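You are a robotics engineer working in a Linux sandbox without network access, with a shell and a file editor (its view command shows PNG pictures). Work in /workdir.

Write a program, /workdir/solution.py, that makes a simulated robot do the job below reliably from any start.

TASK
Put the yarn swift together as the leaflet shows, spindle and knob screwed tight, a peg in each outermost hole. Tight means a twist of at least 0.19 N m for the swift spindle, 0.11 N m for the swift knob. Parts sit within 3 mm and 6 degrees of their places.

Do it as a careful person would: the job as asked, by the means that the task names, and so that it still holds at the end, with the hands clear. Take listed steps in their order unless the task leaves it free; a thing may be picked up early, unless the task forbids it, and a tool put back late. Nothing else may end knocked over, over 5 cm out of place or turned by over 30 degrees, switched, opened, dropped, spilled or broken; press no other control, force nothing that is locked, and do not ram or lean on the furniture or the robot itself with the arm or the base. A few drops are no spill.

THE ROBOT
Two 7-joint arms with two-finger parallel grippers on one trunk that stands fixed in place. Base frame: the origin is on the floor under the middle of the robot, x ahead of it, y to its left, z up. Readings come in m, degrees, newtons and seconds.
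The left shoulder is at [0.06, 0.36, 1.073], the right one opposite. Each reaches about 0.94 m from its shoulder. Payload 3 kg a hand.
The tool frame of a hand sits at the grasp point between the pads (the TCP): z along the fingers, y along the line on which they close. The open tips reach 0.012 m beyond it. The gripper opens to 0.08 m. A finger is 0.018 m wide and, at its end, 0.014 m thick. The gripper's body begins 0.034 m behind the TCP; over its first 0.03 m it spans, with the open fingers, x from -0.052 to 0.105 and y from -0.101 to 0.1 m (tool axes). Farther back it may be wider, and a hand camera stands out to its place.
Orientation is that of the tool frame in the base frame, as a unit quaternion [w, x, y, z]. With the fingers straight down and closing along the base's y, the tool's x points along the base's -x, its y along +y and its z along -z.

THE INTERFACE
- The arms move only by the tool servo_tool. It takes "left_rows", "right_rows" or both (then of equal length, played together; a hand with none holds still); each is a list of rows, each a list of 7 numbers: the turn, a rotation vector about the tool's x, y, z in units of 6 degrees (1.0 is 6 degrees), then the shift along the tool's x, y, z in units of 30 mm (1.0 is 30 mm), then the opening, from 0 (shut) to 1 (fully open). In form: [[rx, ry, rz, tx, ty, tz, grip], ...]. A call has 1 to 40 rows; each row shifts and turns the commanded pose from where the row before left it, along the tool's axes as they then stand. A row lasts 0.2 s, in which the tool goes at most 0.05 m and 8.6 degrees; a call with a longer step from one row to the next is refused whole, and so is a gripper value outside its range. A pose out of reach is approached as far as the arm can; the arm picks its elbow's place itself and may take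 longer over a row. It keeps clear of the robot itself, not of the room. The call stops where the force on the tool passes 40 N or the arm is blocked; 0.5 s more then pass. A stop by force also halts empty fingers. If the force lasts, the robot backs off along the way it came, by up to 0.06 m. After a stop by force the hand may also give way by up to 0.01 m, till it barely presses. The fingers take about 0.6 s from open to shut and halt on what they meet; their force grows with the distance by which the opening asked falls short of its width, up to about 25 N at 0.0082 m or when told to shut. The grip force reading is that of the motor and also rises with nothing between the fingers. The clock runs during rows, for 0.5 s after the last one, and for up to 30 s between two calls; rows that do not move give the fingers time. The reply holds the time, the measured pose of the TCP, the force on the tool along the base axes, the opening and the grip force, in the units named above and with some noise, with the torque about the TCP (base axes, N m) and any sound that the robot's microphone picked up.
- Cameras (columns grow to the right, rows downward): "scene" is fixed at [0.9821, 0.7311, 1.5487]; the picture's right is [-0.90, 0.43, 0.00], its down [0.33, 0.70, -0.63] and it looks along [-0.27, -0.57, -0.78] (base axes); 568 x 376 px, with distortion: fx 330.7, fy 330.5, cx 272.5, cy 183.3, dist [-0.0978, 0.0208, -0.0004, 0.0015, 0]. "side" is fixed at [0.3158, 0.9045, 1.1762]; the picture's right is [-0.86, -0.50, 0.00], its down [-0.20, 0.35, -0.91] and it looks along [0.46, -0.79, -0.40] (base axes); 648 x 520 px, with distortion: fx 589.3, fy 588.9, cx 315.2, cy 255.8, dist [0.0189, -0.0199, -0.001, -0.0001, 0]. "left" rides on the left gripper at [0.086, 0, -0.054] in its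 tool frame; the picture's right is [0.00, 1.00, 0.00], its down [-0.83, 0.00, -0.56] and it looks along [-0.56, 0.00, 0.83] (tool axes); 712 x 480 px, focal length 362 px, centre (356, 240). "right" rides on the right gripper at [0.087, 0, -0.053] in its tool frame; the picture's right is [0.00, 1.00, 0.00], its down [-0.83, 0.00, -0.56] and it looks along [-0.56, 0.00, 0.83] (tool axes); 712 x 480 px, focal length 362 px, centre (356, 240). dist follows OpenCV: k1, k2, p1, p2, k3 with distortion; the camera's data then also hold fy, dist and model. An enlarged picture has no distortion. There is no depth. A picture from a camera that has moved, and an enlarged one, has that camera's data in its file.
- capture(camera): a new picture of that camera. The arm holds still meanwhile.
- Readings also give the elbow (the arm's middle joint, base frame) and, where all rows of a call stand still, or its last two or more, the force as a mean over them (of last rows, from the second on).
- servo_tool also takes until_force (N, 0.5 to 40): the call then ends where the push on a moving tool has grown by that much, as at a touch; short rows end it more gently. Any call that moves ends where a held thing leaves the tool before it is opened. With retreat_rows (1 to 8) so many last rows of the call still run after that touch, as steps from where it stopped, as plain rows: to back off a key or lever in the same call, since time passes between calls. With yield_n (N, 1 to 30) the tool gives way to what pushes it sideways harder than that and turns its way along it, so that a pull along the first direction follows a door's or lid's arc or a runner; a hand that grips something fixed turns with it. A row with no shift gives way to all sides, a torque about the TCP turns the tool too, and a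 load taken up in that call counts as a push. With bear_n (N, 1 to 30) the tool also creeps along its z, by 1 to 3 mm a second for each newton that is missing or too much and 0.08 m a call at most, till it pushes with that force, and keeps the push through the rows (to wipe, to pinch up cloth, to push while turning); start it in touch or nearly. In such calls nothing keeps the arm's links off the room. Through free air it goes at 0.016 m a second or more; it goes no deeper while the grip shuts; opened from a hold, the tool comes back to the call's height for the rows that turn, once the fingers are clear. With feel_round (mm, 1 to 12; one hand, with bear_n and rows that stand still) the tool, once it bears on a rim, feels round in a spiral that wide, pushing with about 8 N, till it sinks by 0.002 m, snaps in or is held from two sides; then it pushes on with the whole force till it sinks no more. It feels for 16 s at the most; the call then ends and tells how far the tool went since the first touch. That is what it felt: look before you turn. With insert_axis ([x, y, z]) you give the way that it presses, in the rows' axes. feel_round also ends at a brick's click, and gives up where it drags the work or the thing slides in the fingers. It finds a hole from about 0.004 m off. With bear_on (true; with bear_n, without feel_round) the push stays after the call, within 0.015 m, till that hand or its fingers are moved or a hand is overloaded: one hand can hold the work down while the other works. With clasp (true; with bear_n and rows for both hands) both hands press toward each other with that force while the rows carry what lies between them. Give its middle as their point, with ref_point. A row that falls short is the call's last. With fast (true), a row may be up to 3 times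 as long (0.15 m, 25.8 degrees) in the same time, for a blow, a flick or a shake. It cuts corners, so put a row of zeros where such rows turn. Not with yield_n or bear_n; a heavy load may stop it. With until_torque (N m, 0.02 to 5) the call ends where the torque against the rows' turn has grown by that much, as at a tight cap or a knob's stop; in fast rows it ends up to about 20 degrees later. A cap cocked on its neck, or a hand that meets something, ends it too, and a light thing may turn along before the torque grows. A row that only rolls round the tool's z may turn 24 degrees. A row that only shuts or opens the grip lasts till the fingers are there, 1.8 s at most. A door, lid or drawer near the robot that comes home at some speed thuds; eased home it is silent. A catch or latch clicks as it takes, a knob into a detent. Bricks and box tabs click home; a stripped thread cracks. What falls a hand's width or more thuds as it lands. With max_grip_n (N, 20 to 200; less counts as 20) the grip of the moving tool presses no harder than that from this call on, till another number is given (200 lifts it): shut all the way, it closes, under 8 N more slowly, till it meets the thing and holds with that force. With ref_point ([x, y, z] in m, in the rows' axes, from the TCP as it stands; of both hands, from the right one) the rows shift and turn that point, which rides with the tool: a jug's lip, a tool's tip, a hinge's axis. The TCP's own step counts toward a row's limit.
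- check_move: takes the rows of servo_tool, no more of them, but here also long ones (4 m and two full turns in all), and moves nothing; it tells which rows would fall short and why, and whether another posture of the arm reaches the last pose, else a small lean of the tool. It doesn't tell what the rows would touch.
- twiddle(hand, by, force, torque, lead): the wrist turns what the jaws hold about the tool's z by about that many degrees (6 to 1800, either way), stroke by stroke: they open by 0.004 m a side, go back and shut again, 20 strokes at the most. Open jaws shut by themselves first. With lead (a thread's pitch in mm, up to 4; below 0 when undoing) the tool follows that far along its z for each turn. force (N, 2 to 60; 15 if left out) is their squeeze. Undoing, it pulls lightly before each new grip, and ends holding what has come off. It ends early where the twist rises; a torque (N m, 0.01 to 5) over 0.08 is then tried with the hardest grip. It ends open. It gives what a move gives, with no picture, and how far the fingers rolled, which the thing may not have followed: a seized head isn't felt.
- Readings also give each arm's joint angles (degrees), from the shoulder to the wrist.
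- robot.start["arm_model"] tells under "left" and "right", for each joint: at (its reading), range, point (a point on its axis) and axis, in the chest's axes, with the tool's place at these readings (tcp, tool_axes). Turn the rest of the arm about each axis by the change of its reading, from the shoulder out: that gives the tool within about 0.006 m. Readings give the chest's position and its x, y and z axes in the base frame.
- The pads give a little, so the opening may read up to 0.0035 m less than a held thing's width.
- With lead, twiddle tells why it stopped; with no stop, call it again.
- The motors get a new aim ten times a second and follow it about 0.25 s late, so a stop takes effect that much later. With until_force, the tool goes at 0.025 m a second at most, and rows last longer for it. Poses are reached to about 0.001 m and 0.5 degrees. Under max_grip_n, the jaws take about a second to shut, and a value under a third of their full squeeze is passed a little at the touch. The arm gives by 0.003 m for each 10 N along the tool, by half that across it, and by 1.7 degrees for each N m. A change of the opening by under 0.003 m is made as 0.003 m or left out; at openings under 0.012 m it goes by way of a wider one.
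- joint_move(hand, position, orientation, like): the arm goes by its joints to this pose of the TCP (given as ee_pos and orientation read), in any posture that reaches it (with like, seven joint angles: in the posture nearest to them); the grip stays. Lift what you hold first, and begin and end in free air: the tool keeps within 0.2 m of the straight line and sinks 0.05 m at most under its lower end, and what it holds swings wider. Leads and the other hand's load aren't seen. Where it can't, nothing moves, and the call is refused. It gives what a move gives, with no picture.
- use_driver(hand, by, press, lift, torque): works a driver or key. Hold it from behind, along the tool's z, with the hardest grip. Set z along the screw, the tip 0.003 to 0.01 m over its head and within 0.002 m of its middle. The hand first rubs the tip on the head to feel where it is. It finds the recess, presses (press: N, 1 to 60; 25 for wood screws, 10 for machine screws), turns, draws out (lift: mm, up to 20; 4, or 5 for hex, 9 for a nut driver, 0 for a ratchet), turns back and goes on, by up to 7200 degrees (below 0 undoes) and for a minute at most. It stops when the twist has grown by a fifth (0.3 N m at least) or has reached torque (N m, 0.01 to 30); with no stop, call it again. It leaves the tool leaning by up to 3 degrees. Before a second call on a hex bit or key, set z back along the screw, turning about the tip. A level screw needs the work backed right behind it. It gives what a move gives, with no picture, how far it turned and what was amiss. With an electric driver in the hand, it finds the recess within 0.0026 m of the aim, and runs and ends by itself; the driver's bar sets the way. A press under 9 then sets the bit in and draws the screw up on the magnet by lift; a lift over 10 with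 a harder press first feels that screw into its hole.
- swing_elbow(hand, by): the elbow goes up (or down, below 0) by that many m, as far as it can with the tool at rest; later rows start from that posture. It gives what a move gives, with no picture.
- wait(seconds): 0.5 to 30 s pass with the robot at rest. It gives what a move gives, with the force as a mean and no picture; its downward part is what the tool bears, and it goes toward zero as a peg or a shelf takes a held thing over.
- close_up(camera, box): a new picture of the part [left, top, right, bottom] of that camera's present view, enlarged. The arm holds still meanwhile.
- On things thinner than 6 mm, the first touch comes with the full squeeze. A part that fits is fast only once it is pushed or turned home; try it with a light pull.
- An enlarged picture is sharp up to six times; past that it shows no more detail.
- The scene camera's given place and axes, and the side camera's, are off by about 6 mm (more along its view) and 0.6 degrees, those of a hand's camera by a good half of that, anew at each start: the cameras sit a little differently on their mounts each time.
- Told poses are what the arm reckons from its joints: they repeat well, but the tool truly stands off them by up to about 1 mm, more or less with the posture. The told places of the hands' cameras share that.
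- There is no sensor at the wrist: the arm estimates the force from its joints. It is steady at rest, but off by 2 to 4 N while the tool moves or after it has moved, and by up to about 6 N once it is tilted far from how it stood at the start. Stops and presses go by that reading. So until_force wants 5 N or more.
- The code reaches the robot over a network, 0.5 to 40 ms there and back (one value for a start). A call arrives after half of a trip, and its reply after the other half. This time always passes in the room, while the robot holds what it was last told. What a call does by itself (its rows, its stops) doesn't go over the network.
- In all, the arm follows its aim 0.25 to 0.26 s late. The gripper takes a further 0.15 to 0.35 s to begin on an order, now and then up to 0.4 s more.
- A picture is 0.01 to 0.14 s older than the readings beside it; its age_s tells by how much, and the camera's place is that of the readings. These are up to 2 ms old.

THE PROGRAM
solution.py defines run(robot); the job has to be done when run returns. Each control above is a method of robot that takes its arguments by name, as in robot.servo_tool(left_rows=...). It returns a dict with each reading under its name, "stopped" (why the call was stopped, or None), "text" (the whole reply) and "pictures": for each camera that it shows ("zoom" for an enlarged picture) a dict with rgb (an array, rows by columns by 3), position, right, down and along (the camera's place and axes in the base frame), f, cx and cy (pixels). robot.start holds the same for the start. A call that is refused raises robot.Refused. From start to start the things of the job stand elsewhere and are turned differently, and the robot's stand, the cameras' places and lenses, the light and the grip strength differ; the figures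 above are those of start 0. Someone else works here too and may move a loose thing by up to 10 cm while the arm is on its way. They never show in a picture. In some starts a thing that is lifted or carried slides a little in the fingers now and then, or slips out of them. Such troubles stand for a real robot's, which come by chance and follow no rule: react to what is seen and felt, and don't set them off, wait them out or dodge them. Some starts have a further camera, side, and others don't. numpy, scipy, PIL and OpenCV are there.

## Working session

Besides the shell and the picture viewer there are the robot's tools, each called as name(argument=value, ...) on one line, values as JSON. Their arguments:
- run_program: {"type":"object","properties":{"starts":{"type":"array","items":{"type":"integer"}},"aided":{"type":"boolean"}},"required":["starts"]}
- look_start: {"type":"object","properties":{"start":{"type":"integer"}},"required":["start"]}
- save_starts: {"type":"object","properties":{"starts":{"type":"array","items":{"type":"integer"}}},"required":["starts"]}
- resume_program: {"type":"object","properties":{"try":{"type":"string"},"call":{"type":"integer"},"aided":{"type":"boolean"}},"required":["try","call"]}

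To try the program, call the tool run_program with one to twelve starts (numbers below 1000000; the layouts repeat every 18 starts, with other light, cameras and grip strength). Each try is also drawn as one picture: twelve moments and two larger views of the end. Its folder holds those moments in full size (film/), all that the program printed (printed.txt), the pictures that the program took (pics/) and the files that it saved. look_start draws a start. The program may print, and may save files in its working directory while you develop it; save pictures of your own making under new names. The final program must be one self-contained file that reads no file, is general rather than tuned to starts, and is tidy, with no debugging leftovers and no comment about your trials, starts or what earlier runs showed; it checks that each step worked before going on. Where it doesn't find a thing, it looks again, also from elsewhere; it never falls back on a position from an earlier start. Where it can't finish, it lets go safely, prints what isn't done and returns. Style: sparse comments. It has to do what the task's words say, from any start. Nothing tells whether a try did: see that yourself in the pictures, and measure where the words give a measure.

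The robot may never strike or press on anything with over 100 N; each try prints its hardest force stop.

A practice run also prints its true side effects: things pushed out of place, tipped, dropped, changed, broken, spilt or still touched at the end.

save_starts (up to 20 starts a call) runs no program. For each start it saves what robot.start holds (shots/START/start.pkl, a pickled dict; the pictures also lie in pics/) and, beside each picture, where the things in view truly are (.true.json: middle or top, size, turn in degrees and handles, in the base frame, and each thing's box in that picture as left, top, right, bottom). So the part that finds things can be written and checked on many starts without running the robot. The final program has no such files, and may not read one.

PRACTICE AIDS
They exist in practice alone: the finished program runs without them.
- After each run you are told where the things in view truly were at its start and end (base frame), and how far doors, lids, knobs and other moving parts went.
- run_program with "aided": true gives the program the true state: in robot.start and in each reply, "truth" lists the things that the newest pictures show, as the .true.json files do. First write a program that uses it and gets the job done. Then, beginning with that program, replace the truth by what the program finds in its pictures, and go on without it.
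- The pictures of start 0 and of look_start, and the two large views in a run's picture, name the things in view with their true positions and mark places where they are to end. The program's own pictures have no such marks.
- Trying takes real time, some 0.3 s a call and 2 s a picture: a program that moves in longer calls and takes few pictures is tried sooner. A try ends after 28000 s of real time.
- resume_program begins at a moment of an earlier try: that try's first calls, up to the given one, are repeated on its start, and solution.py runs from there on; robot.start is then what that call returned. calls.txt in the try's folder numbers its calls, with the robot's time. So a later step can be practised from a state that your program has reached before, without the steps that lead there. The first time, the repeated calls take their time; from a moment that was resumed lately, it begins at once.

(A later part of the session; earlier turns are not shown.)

View /workdir/view/s.png

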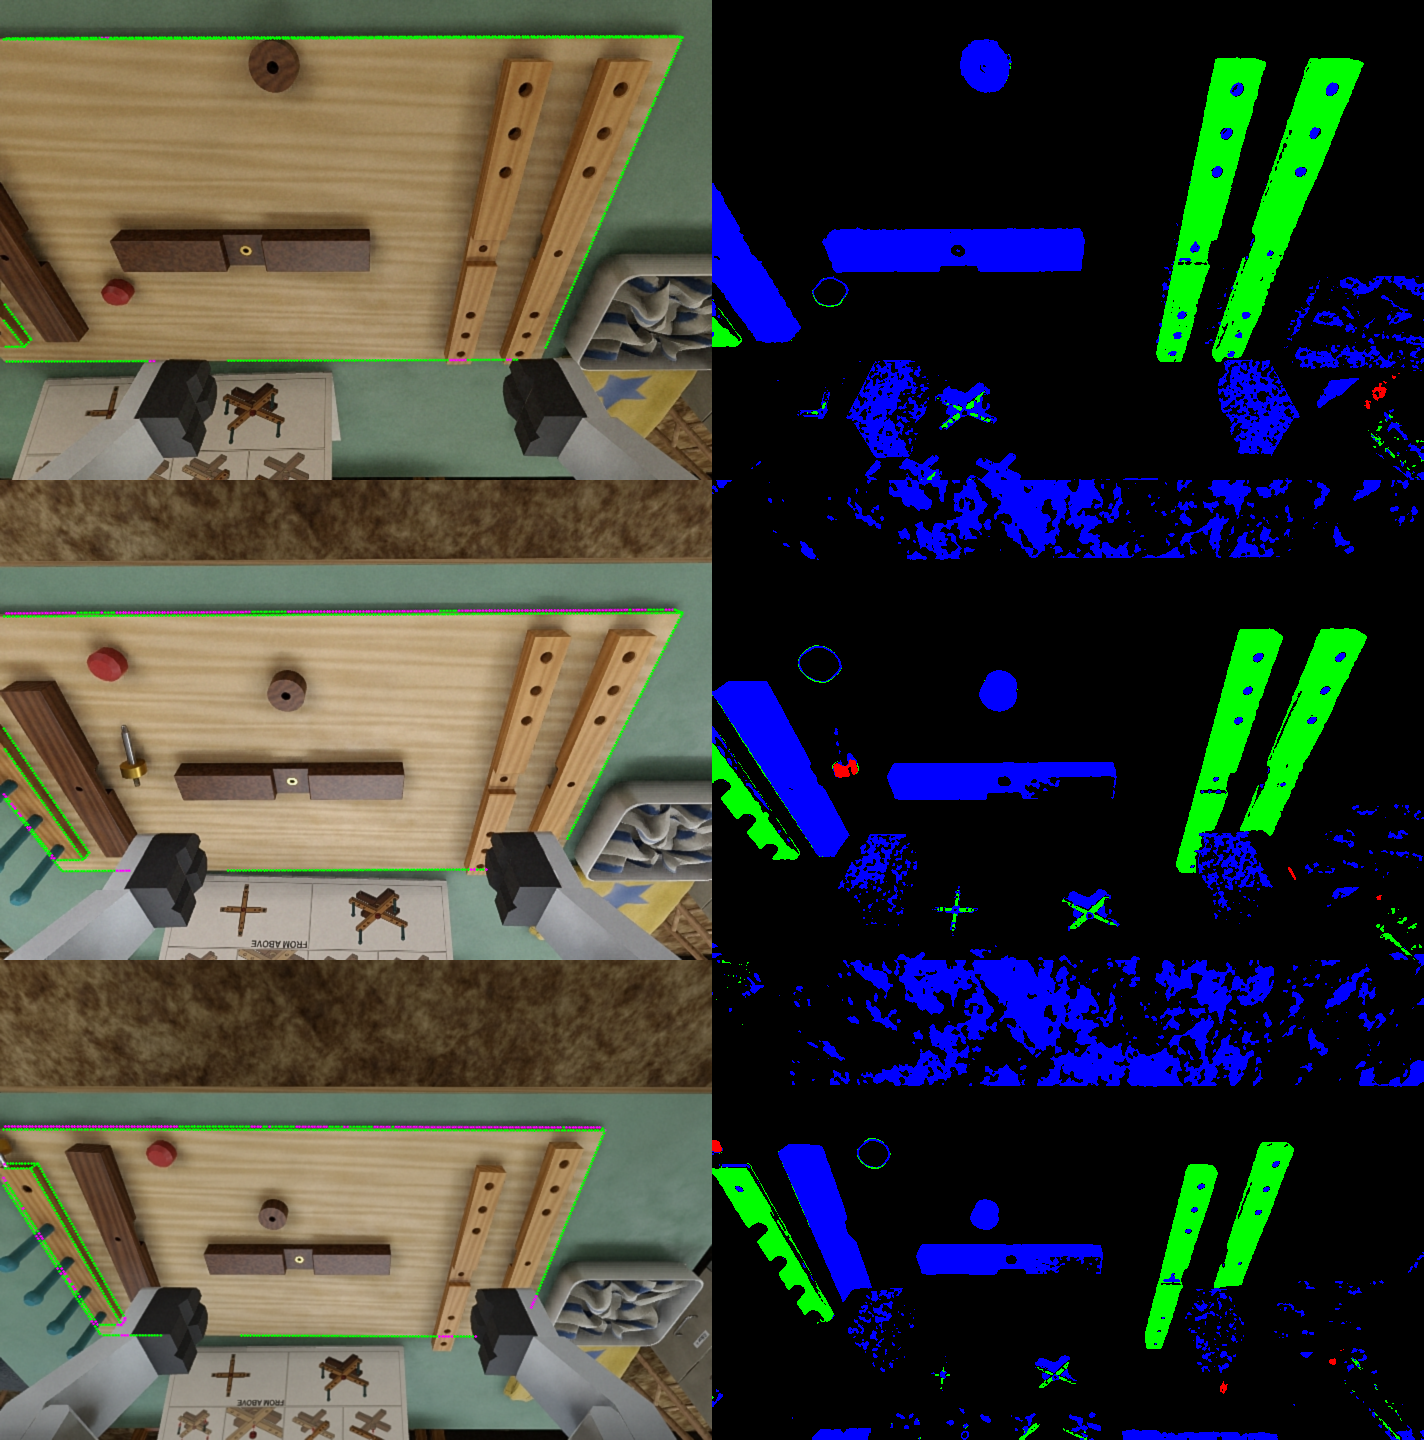

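```bash
cd /workdir; ls; ls dev dev/src runs; wc -l dev/src/*; cat dev/src/a_geom.py
```

```text
dev
pics
runs
shots
solution.py
start0
view
dev:
exp1.py
exp2.py
kin.py
layouts.py
lib0.py
logged.py
off.py
sheet.py
short.sh
src
t1.py
t2.py
t3.py
t4.py
t5.py
t6.py
t7.py

dev/src:
a_geom.py
b_see.py
b_see2.py
c_arm.py

runs:
002_start0
003_start0
004_start0
005_start0
006_start0
007_start0
008_start0
009_start0
010_start0
011_start0
012_start0
013_start0
014_start0
015_start0
016_start0
017_start0
018_start0
019_start0
020_start2
020_start5
020_start9
021_start2
022_start16
  247 dev/src/a_geom.py
  203 dev/src/b_see.py
  154 dev/src/b_see2.py
  134 dev/src/c_arm.py
  738 total
"""Assembles the table yarn swift: look, plan a grasp, place, check, and try again where needed."""
import itertools

import cv2
import numpy as np
from scipy.optimize import least_squares
from scipy.spatial.transform import Rotation

MM = 0.001
X, Y, Z = np.eye(3)
SIGNS = np.array(list(itertools.product((-1, 1), repeat=3)))
TOP = 0.729  # height of the board's face


class Trouble(Exception):
    """A step went wrong in a way that a new attempt may put right."""


# ---------------------------------------------------------------- poses

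def pose(R=np.eye(3), p=(0, 0, 0)):
    T = np.eye(4)
    T[:3, :3], T[:3, 3] = R, p
    return T


def shift(x=0.0, y=0.0, z=0.0):
    return pose(p=(x, y, z))


def turn(axis, degrees):
    return pose(Rotation.from_rotvec(unit(axis) * np.radians(degrees)).as_matrix())


def twist(xi):
    return pose(Rotation.from_rotvec(xi[3:]).as_matrix(), xi[:3])


def about(point, T):
    return shift(*point) @ T @ shift(*-np.asarray(point))


def unit(v):
    v = np.asarray(v, float)
    return v / (np.linalg.norm(v, axis=-1, keepdims=True) + 1e-12)


def carry(T, points):
    return points @ T[:3, :3].T + T[:3, 3]


def heading(T):
    return np.degrees(np.arctan2(T[1, 0], T[0, 0]))


def lean(T):
    return np.degrees(np.arccos(np.clip(T[2, 2], -1, 1)))


def wrap(degrees, period=360):
    return (degrees + period / 2) % period - period / 2


def swing(a, b):
    """The shortest rotation that takes direction a to direction b."""
    axis = np.cross(a, b)
    angle = np.degrees(np.arctan2(np.linalg.norm(axis), a @ b))
    return turn(axis if np.linalg.norm(axis) > 1e-9 else Y, angle)


def flat(x, y, z, degrees=0.0):
    return shift(x, y, z) @ turn(Z, degrees)


inv, norm = np.linalg.inv, np.linalg.norm
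DOWN = turn(Y, 180)


# ---------------------------------------------------------------- shapes (given in mm)

def span(x0, x1, y0, y1, z0, z1):
    """A box as (pose of its middle, half sizes)."""
    lo, hi = np.array([x0, y0, z0]) * MM, np.array([x1, y1, z1]) * MM
    return shift(*(lo + hi) / 2), np.abs(hi - lo) / 2


def line(a, b):
    a, b = np.array(a) * MM, np.array(b) * MM
    n = max(2, int(norm(b - a) / MM))
    t = (np.arange(n)[:, None] + 0.5) / n
    return a + t * (b - a), np.tile((b - a) / n, (n, 1))


def circle(x, z, r, y=0):
    n = max(40, int(6.3 * r))
    a = np.arange(n) * 2 * np.pi / n
    c, s = np.cos(a), np.sin(a)
    return (np.column_stack([x + r * c, y + r * s, z + 0 * a]) * MM,
            np.column_stack([-s, c, 0 * a]) * (2 * np.pi * r * MM / n))


def prism(outline, y0, y1):
    """The edges of an x-z outline drawn out along y."""
    edges = []
    for (xa, za), (xb, zb) in zip(outline, outline[1:] + outline[:1]):
        edges += [line((xa, y, za), (xb, y, zb)) for y in (y0, y1)]
        edges.append(line((xa, y0, za), (xa, y1, za)))
    return edges


class Shape:
    """Boxes and a turned profile, with the edges that a camera can see of them.

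    The profile runs upward as (radius, height, sides); sunk lowers what hides, so that bevels stay in view."""

    def __init__(self, boxes=(), edges=(), profile=(), creases=True, sunk=0):
        self.profile, self.creases, self.sunk = np.array(profile, float).reshape(-1, 3) * [MM, MM, 1], creases, sunk * MM
        self.boxes, self.bulk = list(boxes), list(boxes)
        self.points, self.steps = (np.vstack([e[i] for e in edges] + [np.zeros((0, 3))]) for i in (0, 1))
        for (r0, z0, _), (r1, z1, _) in zip(profile, profile[1:]):
            r = max(r0, r1)
            if z1 - z0 > 2.5 and r > 11:
                T, half = span(-r, r, -0.42 * r, 0.42 * r, z0, z1)
                self.bulk += [(turn(Z, a) @ T, half) for a in (0, 45, 90, 135)]
            elif z1 - z0 > 2.5:
                self.bulk.append(span(-r, r, -r, r, z0, z1))
        self.corners = np.vstack([carry(T, SIGNS * half) for T, half in self.bulk])
        if len(profile):
            a = np.arange(0, 2 * np.pi, np.pi / 6)
            self.corners = np.vstack([np.column_stack([r * np.cos(a), r * np.sin(a), z + 0 * a]) for r, z, _ in self.profile])

    def edges(self, eye):
        if len(self.profile) == 0:
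            return self.points, self.steps
        r, z, sides = self.profile.T[..., None]
        a = np.arange(48) * np.pi / 24
        r = r * np.cos(np.pi / sides) / np.cos((a + np.pi / sides) % (2 * np.pi / sides) - np.pi / sides)
        mesh = np.stack([r * np.cos(a), r * np.sin(a), z + 0 * a], -1)
        ahead = np.roll(mesh, -1, 1)
        normals = np.cross(ahead[:-1] - mesh[1:], ahead[1:] - mesh[:-1])
        facing = (normals * (eye - mesh[:-1])).sum(-1) > 0
        rim = facing[:-1] | facing[1:] if self.creases else facing[:-1] ^ facing[1:]
        limb = (facing ^ np.roll(facing, 1, 1)) & (np.diff(z, axis=0) > 0)
        start, end = np.vstack([mesh[1:-1][rim], mesh[:-1][limb]]), np.vstack([ahead[1:-1][rim], mesh[1:][limb]])
        count = np.ceil(norm(end - start, axis=1) / (0.6 * MM)).astype(int)
        steps = np.repeat((end - start) / count[:, None], count, 0)
        place = np.arange(count.sum()) - np.repeat(np.cumsum(count) - count, count) + 0.5
        return np.vstack([self.points, np.repeat(start, count, 0) + steps * place[:, None]]), np.vstack([self.steps, steps])

    def hides(self, points, eye, skin):
        """Which of the points (in the shape's axes) it hides from the eye, when grown by skin."""
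        ray = eye - points
        ray = np.where(np.abs(ray) < 1e-9, 1e-9, ray)
        hidden = np.zeros(len(points), bool)
        for T, half in self.boxes:
            lo, hi = T[:3, 3] - half - skin, T[:3, 3] + half + skin - self.sunk * Z
            a, b = (lo - points) / ray, (hi - points) / ray
            hidden |= np.maximum(np.minimum(a, b).max(1), 0) < np.minimum(np.maximum(a, b).min(1), 1)
        square, cross = (ray[:, :2] ** 2).sum(1), (ray[:, :2] * points[:, :2]).sum(1)
        for (r0, z0, sides), (r1, z1, _) in zip(self.profile, self.profile[1:]):
            if z1 - z0 > 2 * MM:
                r = min(r0, r1) * np.cos(np.pi / sides) + skin
                room = cross ** 2 - square * ((points[:, :2] ** 2).sum(1) - r ** 2)
                root = np.sqrt(np.maximum(room, 0))
                a, b = (z0 - skin - points[:, 2]) / ray[:, 2], (z1 + skin - points[:, 2]) / ray[:, 2]
                enter = np.maximum(np.maximum((-cross - root) / square, np.minimum(a, b)), 0)
                hidden |= (room > 0) & (enter < np.minimum(np.minimum((root - cross) / square, np.maximum(a, b)), 1))
        return hidden


def bar(length, width, height, up, circles, sunk=0):
    """A bar with a halving notch in its middle, opening up (1) or down (-1)."""
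    l, w, h, n = length / 2, width / 2, up * height / 2, width / 2 + 0.4
    outline = [(-l, -h), (l, -h), (l, h), (n + 1.1, h), (n, 0), (-n, 0), (-n - 1.1, h), (-l, h)]
    boxes = [span(-l, l, -w, w, -h, 0), span(-l, -n - 1, -w, w, -h, h), span(n + 1, l, -w, w, -h, h)]
    return Shape(boxes, prism(outline, -w, w) + [circle(*c) for c in circles], sunk=sunk)


def slab(length, width, z0, z1):
    l, w = length / 2, width / 2
    return Shape([span(-l, l, -w, w, z0, z1)], prism([(-l, z0), (l, z0), (l, z1), (-l, z1)], -w, w))


def turned(*points, faceted=(), **options):
    """A turned shape from (radius, height) pairs; those radii that are in faceted have twelve sides."""
    points = [(0, points[0][1]), *points, (0, points[-1][1])]
    return Shape(profile=[(r, z, 12 if r in faceted else 48) for r, z in points], **options)


PEG_HOLES = [(s * x, z, r) for s in (-1, 1) for x in (90, 125, 160) for z, r in ((9, 6.3), (8, 5.3))]
SHAPES = {
    'base': bar(260, 40, 22, 1, [(0, 0, 5.9), (0, 0, 3.1)]),
    'foot': bar(260, 40, 22, -1, [(0, 11, 3.9)]),
    'lower arm': bar(360, 32, 18, 1, PEG_HOLES + [(0, 0, 4.5)], 1.0),
    'upper arm': bar(360, 32, 18, -1, PEG_HOLES + [(0, 9, 4.5)], 1.0),
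    'spindle': turned((2, -38.3), (2.9, -37), (2.9, -22.3), (13, -21.9), (13, -8.8), (4, -8.3), (4, 30), (2.9, 31),
                      (2.9, 36.6), (2, 38.3), faceted=(13,)),
    'ring': turned((18, -10), (18, 10), edges=[circle(0, z, 4.5) for z in (-10, 10)]),
    'knob': turned((12, -11), (15, -8), (15, 5.5), (10, 11), faceted=(10, 12, 15)),
    'peg': turned((3.5, -45), (4.8, -43), (4.8, -33), (7, -33), (7, 29), (10, 35), (10, 40), (6, 45), creases=False),
    'board': slab(390, 740, -9, 0),
    'rack': slab(300, 40, 0, 12),
}


def along_bar(length, y, z):
    return np.array([(s * x, k * y, z) for s in (-1, 1) for k in (-1, 1) for x in range(30, length // 2, 10)]) * MM


COLOURS = {  # each kind's colour, and points that show it
    'base': ('walnut', along_bar(260, 10, 8)), 'foot': ('walnut', along_bar(260, 10, 8)),
    'lower arm': ('beech', along_bar(360, 10, 8)), 'upper arm': ('beech', along_bar(360, 10, 8)),
    'ring': ('walnut', circle(0, 5, 11)[0][::4]), 'knob': ('red', circle(0, 4, 7)[0][::4]),
    'spindle': ('brass', circle(0, -15.3, 9)[0][::4]), 'peg': ('teal', line((0, 0, -28), (0, 0, 42))[0][::4]),
}
BARS = ('base', 'foot', 'lower arm', 'upper arm')
TWINS = {'base': 'foot', 'foot': 'base', 'lower arm': 'upper arm', 'upper arm': 'lower arm'}
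COLLAR = np.array([0, 0, -15.3]) * MM


class Part:
    def __init__(self, kind, T=None):
        self.kind, self.shape, self.T = kind, SHAPES[kind], T

    @property
    def p(self):
        return self.T[:3, 3]


def fingers(opening):
    w, boxes = opening / MM / 2, []
    for s in (-1, 1):
        boxes += [span(-9, 9, s * w, s * (w + 14), -6, 12), span(-10, 10, s * w, s * (w + 20), -18, -6),
                  span(-10.5, 10.5, s * w, s * (w + 27), -34, -18)]
    return boxes


PALM = [span(-23, 23, -103, 103, -50, -32), span(-34, 34, -105, 105, -100, -44), span(-54, 0, -38, 38, -98, -52),
        span(20, 108, -28, 28, -78, -32), span(-48, 48, -48, 48, -250, -100)]


def placed(boxes, T):
    return [(T @ B, half) for B, half in boxes]


def bulk(parts):
    return [box for part in parts if part.T is not None for box in placed(part.shape.bulk, part.T)]
```

```bash
cd /workdir; cat dev/src/b_see.py dev/src/b_see2.py
```

```text
# ---------------------------------------------------------------- fitting shapes to pictures

class View:
    def __init__(self, picture, arm):
        self.arm, self.tool, self.opening = arm, arm.T.copy(), arm.opening
        self.rgb = cv2.GaussianBlur(np.asarray(picture['rgb'], np.float32), (0, 0), 0.6)
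        self.told = pose(np.column_stack([picture[k] for k in ('right', 'down', 'along')]), picture['position'])
        self.f, self.centre = picture['f'], np.array([picture['cx'], picture['cy']]) - 0.5
        self.size = np.array(self.rgb.shape[1::-1])
        self.told = arm.origin @ self.told
        self.fix, self.maps, self.tints = np.eye(4), None, None

    @property
    def T(self):
        return self.fix @ self.told @ self.arm.lens

    def project(self, points):
        q = carry(inv(self.T), points)
        return self.centre + self.f * q[..., :2] / np.maximum(q[..., 2:], 1e-3), q[..., 2]

    def slopes(self, points):
        """How the pixels of these points go with their places: n x 2 x 3."""
        q = carry(inv(self.T), points)
        R = self.T[:3, :3].T
        return (R[:2] - q[:, :2, None] / q[:, 2:, None] * R[2]) * (self.f / q[:, 2:, None])

    def ground(self, pixels, z):
        ray = np.column_stack([(np.atleast_2d(pixels) - self.centre) / self.f, np.ones(len(np.atleast_2d(pixels)))])
        ray = ray @ self.T[:3, :3].T
        return self.T[:3, 3] + ray * ((z - self.T[2, 3]) / np.minimum(ray[:, 2:], -1e-3))

    def sample(self, image, pixels):
        pixels = pixels.astype(np.float32)
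        return cv2.remap(image, pixels[..., 0], pixels[..., 1], cv2.INTER_LINEAR, borderMode=cv2.BORDER_REPLICATE)

    def open_to(self, points, parts, own=()):
        """Which points are in the picture and behind neither the hand nor any of the parts."""
        pixels, depth = self.project(points)
        seen = (depth > 0.02) & ((pixels > 3) & (pixels < self.size - 4)).all(1)
        covers = [(Shape(fingers(self.opening + MM)), self.tool, MM)]
        covers += [(p.shape, p.T, -0.2 * MM) for p in {*parts, *own} if p.T is not None]
        for shape, T, skin in covers:
            back, at = inv(T), np.flatnonzero(seen)
            seen[at] = ~shape.hides(carry(back, points[at]), carry(back, self.T[:3, 3]), skin)
        return seen

    def edges(self, group, others):
        """Points about 3 px apart on the group's visible edges, and the edges' normals in the picture."""
        found = [p.shape.edges(carry(inv(p.T), self.T[:3, 3])) for p in group]
        points = np.vstack([carry(p.T, e[0]) for p, e in zip(group, found)])
        steps = np.vstack([e[1] @ p.T[:3, :3].T for p, e in zip(group, found)])
        along = self.project(points + steps)[0] - self.project(points)[0]
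        keep = np.diff(np.cumsum(np.minimum(norm(along, axis=1) / 3, 1)) // 1, prepend=0) > 0
        keep[keep] = self.open_to(points[keep], others, group)
        return points[keep], unit(along[keep])[:, ::-1] * [1, -1]

    def free_of(self, parts):
        """A mask of the pixels that neither the fingers nor the parts cover."""
        mask = np.ones(self.size[::-1], np.uint8)
        for T, half in placed(fingers(self.opening), self.tool) + bulk(parts):
            pixels, depth = self.project(carry(T, SIGNS * (half + 2 * MM)))
            if depth.min() > 0.01:
                cv2.fillConvexPoly(mask, cv2.convexHull(pixels.astype(np.int32)), 0)
        return mask

    def tint(self, name):
        """Which pixels have this colour, judged against the colour of the board."""
        if self.tints is None:
            log = np.log((cv2.GaussianBlur(self.rgb, (0, 0), 0.8) + 6) / (self.arm.white + 6))
            light, warm, yellow = log.mean(2), log[..., 0] - log[..., 1], log[..., 1] - log[..., 2]
            red, brass = (warm - 0.6 * yellow > 0.42) & (warm > 0.33), (yellow - warm > 0.42) & (warm > -0.1)
            walnut = ((warm - 0.75 * yellow > 0.075) & (light < -0.17) | (light < -1) & (warm > 0)) & ~red & ~brass
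            beech = (warm + 0.12 * light > 0.045) & (light > -0.8) & ~walnut & ~red & ~brass
            self.tints = {'red': red, 'brass': brass, 'walnut': walnut, 'beech': beech, 'teal': warm < -0.5}
        return self.tints[name].astype(np.float32)

    def edge_maps(self):
        """How much each pixel looks like a sharp edge, for eight directions."""
        if self.maps is None:
            gx, gy = (cv2.Sobel(self.rgb, cv2.CV_32F, *d, scale=1 / 8) for d in ((1, 0), (0, 1)))
            light = cv2.GaussianBlur(self.rgb.mean(2), (0, 0), 3) + 25
            self.maps = []
            for a in np.arange(8) * np.pi / 8:
                g = contrast(gx * np.float32(np.cos(a)) + gy * np.float32(np.sin(a))) / light
                g = g * g / (g * g + 0.035 ** 2)
                self.maps.append(cv2.GaussianBlur(g, (0, 0), 0.8) - cv2.GaussianBlur(g, (0, 0), 5) * 0.7)
            self.maps = np.array(self.maps)
        return self.maps

    def offsets(self, points, normals, reach):
        """For each point, how far along its normal the picture's edge lies, and how clear that is."""
        s = np.arange(-reach - 2, reach + 2.01, 0.5)
        line_ = self.project(points)[0][:, None] + s[:, None] * normals[:, None]
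        side = (normals[:, ::-1] * [1, -1])[:, None]
        colour = sum(self.sample(self.rgb, line_ + k * side) for k in (-1.2, 0, 1.2)) / 3
        g = contrast(colour[:, 4:] - colour[:, :-4]) / 2
        s, rows = s[2:-2], np.arange(len(points))
        g /= colour.mean((1, 2))[:, None] + 25
        peak = (g[:, 1:-1] >= g[:, :-2]) & (g[:, 1:-1] > g[:, 2:])
        clear = g[:, 1:-1] / (g[:, 1:-1] + 0.04)
        i = np.argmax(peak * clear * np.exp(-(s[1:-1] / reach) ** 2), axis=1)
        a, b, c = g[rows, i], g[rows, i + 1], g[rows, i + 2]
        offset = s[i + 1] + 0.25 * np.clip((a - c) / np.minimum(a - 2 * b + c, -1e-9), -2, 2)
        return offset, peak[rows, i] * b ** 2 / (b ** 2 + 0.025 ** 2)


def contrast(change):
    """Size of a change of colour; a change of hue counts for more than one of brightness."""
    grey = change.mean(-1)
    return np.sqrt(grey ** 2 + 3 * ((change - grey[..., None]) ** 2).mean(-1))


class Body:
    """Parts that move as one in a fit, free by sigma (mm and degrees) along and about a frame's axes."""

    def __init__(self, parts, sigma, frame=None):
        self.parts = parts
        self.frame = shift(*parts[0].p) if frame is None else frame
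        self.sigma = np.r_[np.array(sigma[:3]) * MM, np.radians(sigma[3:])] + 1e-7
        self.first, self.xi = [p.T for p in parts], np.zeros(6)

    def move(self, step):
        self.xi = self.xi + step
        for part, T in zip(self.parts, self.first):
            part.T = self.frame @ twist(self.xi) @ inv(self.frame) @ T

    def levers(self, points):
        return levers(self.frame @ shift(*self.xi[:3]), points)


def levers(frame, points):
    """How points go with a small shift and turn in the frame's axes: n x 3 x 6."""
    axes = frame[:3, :3].T
    turns = np.cross(axes[None], (points - frame[:3, 3])[:, None])
    return np.concatenate([np.broadcast_to(axes, turns.shape), turns], 1).transpose(0, 2, 1)


def search(body, views, others, reach):
    """Tries shifts and turns up to reach (mm and degrees) and keeps the one that fits the edges best."""
    reach = np.r_[np.array(reach[:3]) * MM, np.radians(reach[3:])]
    sets = []
    for view in views:
        points, normals = view.edges(body.parts, others)
        pick = slice(None, None, 1 + len(points) // 350)
        points, normals = points[pick], normals[pick]
        if len(points):
            bins = np.round(np.arctan2(normals[:, 1], normals[:, 0]) * 8 / np.pi).astype(int) % 8
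            sets.append((view, view.project(points)[0], view.slopes(points) @ body.levers(points), bins))
    if not sets:
        return 0.0
    rate = np.sqrt(np.mean(np.vstack([(s[2] ** 2).sum(1) for s in sets]), axis=0))
    pitch = 1.6
    while np.prod(2 * np.ceil(reach * rate / pitch) + 1) > 30000:
        pitch *= 1.1
    grid = [np.linspace(-r, r, 2 * int(np.ceil(r * k / pitch)) + 1) for r, k in zip(reach, rate)]
    trials = np.stack(np.meshgrid(*grid, indexing='ij'), -1).reshape(-1, 6).astype(np.float32)
    score = np.zeros(len(trials))
    for view, pixels, slope, bins in sets:
        maps = view.edge_maps()
        for i in range(0, len(trials), 3000):
            u, v = (np.clip(trials[i:i + 3000] @ slope[:, k].T.astype(np.float32) + (pixels[:, k] + 0.5).astype(np.float32),
                            0, view.size[k] - 1).astype(np.int32) for k in (0, 1))
            score[i:i + 3000] += maps[bins, v, u].sum(1)
    score *= 1 - 0.04 * ((trials / (reach + 1e-9)) ** 2).sum(1)
    body.move(trials[np.argmax(score)])
    return score.max() / (10 + sum(len(s[1]) for s in sets))


def fit(body, views, others, reaches=(4, 3, 2)):
    """Settles the body on the edges in the views. Returns its edge points and how well each found an edge."""
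    prior = body.sigma ** -2.0
    for reach in reaches:
        found = []
        for view in views:
            points, normals = view.edges(body.parts, others)
            if len(points):
                slope = (normals[:, None] @ view.slopes(points) @ body.levers(points))[:, 0]
                found.append((points, slope, *view.offsets(points, normals, reach)))
        if not found:
            return np.zeros((0, 3)), np.zeros(0)
        points, J, gaps, clear = (np.concatenate(column) for column in zip(*found))
        step = np.zeros(6)
        for scale in np.geomspace(reach, reach / 3.5, 6):
            weight = clear / (1 + ((gaps - J @ step) / scale) ** 2) ** 2 / 4
            step = np.linalg.solve((J.T * weight) @ J + np.diag(prior), J.T @ (weight * gaps) - prior * body.xi)
        body.move(step)
    return points, clear * (np.abs(gaps - J @ step) < 1.3)


def share(hits, fewest=12):
    return hits.sum() / max(len(hits), fewest)


def colour_share(part, views, others):
    name, core = COLOURS[part.kind]
    points, hits = carry(part.T, core), [np.zeros(0)]
    for view in views:
        seen = points[view.open_to(points, [p for p in others if p is not part])]
        if len(seen):
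            hits.append(view.sample(view.tint(name), view.project(seen)[0][None])[0])
    return share(np.concatenate(hits), 2)


# ---------------------------------------------------------------- finding things

def top_map(views, image_of, middle, z, half, cell):
    """The mean of the views' images as seen from above on the plane z (rows go along y)."""
    ticks = np.arange(-half, half, cell)
    points = np.stack(np.broadcast_arrays(middle[0] + ticks, middle[1] + ticks[:, None], z), -1)
    total = weight = 0
    for view in views:
        image, mask = image_of(view)
        pixels, depth = view.project(points)
        valid = view.sample(mask, pixels) * (depth > 0) * ((pixels > 0) & (pixels < view.size - 1)).all(-1)
        total, weight = total + valid * view.sample(image, pixels), weight + valid
    return (total / np.maximum(weight, 1)).astype(np.float32)


def rectangles(image, middle, cell, size, rim, headings, count):
    """The places and headings where a rectangle stands out most from its rim."""
    n, inner = len(image), [2 * int(s / cell / 2) + 1 for s in size]
    outer, peaks = [k + 2 * round(rim / cell) for k in inner], []
    for angle in headings:
        M = cv2.getRotationMatrix2D((n / 2, n / 2), float(angle), 1)
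        turned_ = cv2.warpAffine(image, M, (n, n))
        inside, whole = (cv2.boxFilter(turned_, -1, tuple(k), normalize=False, borderType=cv2.BORDER_CONSTANT)
                         for k in (inner, outer))
        score = inside / np.prod(inner) - 0.7 * (whole - inside) / (np.prod(outer) - np.prod(inner))
        for _ in range(count):
            _, best, _, (u, v) = cv2.minMaxLoc(score)
            peaks.append((best, middle[:2] + (cv2.invertAffineTransform(M) @ [u, v, 1] - n / 2) * cell, angle))
            cv2.rectangle(score, (u - inner[0] // 2, v - inner[1] // 2), (u + inner[0] // 2, v + inner[1] // 2), -9, -1)
    kept = []
    for best, p, angle in sorted(peaks, key=lambda peak: -peak[0]):
        apart = [np.abs(carry(inv(flat(*q, 0, a)), np.r_[p, 0]))[:2] > np.array(size) * 0.7 for _, q, a in kept]
        if all(d.any() or abs(wrap(angle - k[2], 180)) > 30 for d, k in zip(apart, kept)) and len(kept) < count:
            kept.append((best, p, angle))
    return kept


def find_board(views):
    def warmth(view):
        log = np.log(view.rgb + 6)
        bright = view.rgb[..., 1] > 0.6 * np.percentile(view.rgb[..., 1], 85)
        warm = log[..., 0] - log[..., 1]
        return np.clip(warm - np.percentile(warm[bright], 75) + 0.15, -0.12, 0.12) * bright, view.free_of([])
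    middle = np.array([0.75, 0.1])
    image = top_map(views, warmth, middle, TOP, 0.7, 4 * MM)
    _, p, angle = rectangles(image, middle, 4 * MM, (0.39, 0.74), 0.02, np.arange(-20, 20.1, 1), 1)[0]
    return flat(*p, TOP, angle)


def anchor(view, parts, others):
    """Corrects the view's camera so that the parts, taken as one, fit its picture."""
    body = Body(parts, (8, 8, 8, 0.5, 0.5, 1), shift(*view.ground(view.centre, TOP)[0]))
    search(body, [view], others, (14, 14, 12, 0, 0, 0))
    score = share(fit(body, [view], others, (8, 6, 4, 3, 2))[1])
    view.fix = body.frame @ inv(twist(body.xi)) @ inv(body.frame) @ view.fix
    body.move(-body.xi)
    return score


def hand_eye(views):
    """From anchored views of one arm: its camera's error on the mount, and the shift from its frame to theirs."""
    def misses(x):
        gaps = [inv(shift(*x[6:9]) @ about(views[0].told[:3, 3], turn(Z, x[9])) @ v.told @ twist(x[:6])) @ v.T for v in views]
        return np.concatenate([np.r_[g[:3, 3] / (0.5 * MM), Rotation.from_matrix(g[:3, :3]).as_rotvec(degrees=True) / 0.1]
                               for g in gaps] + [x / [4 * MM, 4 * MM, 7 * MM, 0.01, 0.01, 0.01, 0.02, 0.02, MM, 1]])
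    x = least_squares(misses, np.zeros(10), x_scale=1e-3, loss='soft_l1', f_scale=2).x
    return twist(x[:6]), shift(*x[6:9]) @ about(views[0].told[:3, 3], turn(Z, x[9]))


def pivot(part):
    """A frame at the part's thick place: upright, with x along it if it lies."""
    axis = part.T[:3, 0 if part.kind in BARS else 2]
    return flat(*carry(part.T, COLLAR * (part.kind == 'spindle')), np.degrees(np.arctan2(axis[1], axis[0])))


def rest_height(kind, R):
    return TOP - (SHAPES[kind].corners @ R[2, :3]).min()


def locate(part, views, others, reach=6):
    """Refits a loose part within reach (mm) of where it is thought to be, and returns how well it fits."""
    facets = 15 * (part.kind in ('knob', 'spindle'))
    if part.kind in BARS:
        search(Body([part], (9,) * 6, pivot(part)), views, others, (reach, reach, 0, 0, 0, reach / 2))
        score = share(fit(Body([part], (3, 3, 0.7, 0.1, 0.1, 2), pivot(part)), views, others)[1], 40)
        return score * min(1, colour_share(part, views, others) / 0.4)
    lying = 45 < lean(part.T) < 135
    search(Body([part], (9,) * 6, pivot(part)), views, others, (reach, reach, 0, 0, reach * lying, 1.5 * reach * lying))
    if facets:
        search(Body([part], (9,) * 6, part.T), views, others, (0, 0, 0, 0, 0, facets))
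    steady = 2 if part.kind == 'peg' else 8
    score = share(fit(Body([part], (3, 3, 2, 9, 9, 9) if lying else (3, 3, 2, steady, steady, facets), pivot(part)), views, others)[1])
    if lean(part.T) < 7 and part.kind in ('ring', 'knob'):
        part.T = flat(*part.p, heading(part.T))
        score = share(fit(Body([part], (2, 2, 1, 0.1, 0.1, facets)), views, others)[1])
    return score * min(1, colour_share(part, views, others) / 0.5)


def find_bar(kind, views, others, middle):
    name, size = COLOURS[kind][0], np.ptp(SHAPES[kind].corners, axis=0)
    image = top_map(views, lambda v: (v.tint(name), v.free_of(others)), middle, TOP + size[2], 0.6, 3 * MM)
    best = 0.0, None
    for strength, p, angle in rectangles(image, middle, 3 * MM, size[:2], 0.012, np.arange(0, 180, 2), 4):
        if strength < 0.2:
            break
        trials = [Part(k, flat(*p, TOP + size[2] / 2, angle)) for k in (kind, TWINS[kind])]
        search(Body(trials[:1], (9,) * 6, pivot(trials[0])), views, others, (35, 10, 0, 0, 0, 2))
        score, detail = locate(trials[0], views, others, 4), []
        trials[1].T = trials[0].T
        for trial in trials:
            points, hits = fit(Body([trial], (0.1,) * 6), views, others, (2,))
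            detail.append(share(hits[norm(points - trial.p, axis=1) < 0.8 * size[1]], 30))
        if detail[0] > detail[1] and score > best[0]:
            best = score, trials[0].T
    return best


def stances(kind):
    """The ways in which a small part may rest, as rotations."""
    def around(tilts, step):
        return [turn(Z, a) @ turn(Y, tilt) for tilt in tilts for a in range(0, 360, step)]
    return {'spindle': around([102], 15), 'peg': around([87], 15),
            'ring': [np.eye(4)] + around([28], 45) + around([90], 20)[:9],
            'knob': [np.eye(4), turn(X, 180)] + around([28], 45) + around([90], 30)}[kind]


def find_small(kind, views, others, board, sockets=()):
    """The best pose for a small part: at a patch of its colour, or standing in one of the sockets."""
    name, core = COLOURS[kind]
    guesses, spots = list(sockets), []
    for view in views:
        mask = cv2.morphologyEx(view.tint(name).astype(np.uint8) * view.free_of(others), cv2.MORPH_OPEN, np.ones((3, 3)))
        _, _, stats, middles = cv2.connectedComponentsWithStats(cv2.morphologyEx(mask, cv2.MORPH_CLOSE, np.ones((5, 5))))
        for area, pixel in zip(stats[1:, 4], middles[1:]):
            spot = view.ground(pixel, TOP + 0.013)[0]
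            size = area * (view.project(spot)[1] / view.f / MM) ** 2
            if (60 if kind == 'spindle' else 300) < size < 3000 and (np.abs(carry(inv(board.T), spot)[:2]) < (0.32, 0.55)).all():
                spots.append((size, spot))
    spots = [spot for _, spot in sorted(spots, key=lambda s: -s[0])]
    for i, spot in enumerate(spots[:8]):
        if all(norm(spot - other) > 0.008 for other in spots[:i]):
            trials = [Part(kind, flat(*(spot - carry(R, core.mean(0)))[:2], rest_height(kind, R) - 0.003 * (0 < lean(R) < 45)) @ R)
                      for R in stances(kind)]
            scores = [search(Body([t], (9,) * 6), views, others, (8, 8, 0, 0, 0, 0)) for t in trials]
            guesses += [trials[k].T for k in {0, *np.argsort(scores)[-3:]}]
    best = 0.0, None
    for T in guesses:
        trial = Part(kind, T)
        score = locate(trial, views, others, 4)
        score += 0.06 * (lean(trial.T) < 1 and score > 0.5)
        best = max(best, (score, trial.T), key=lambda b: b[0])
    return best
```

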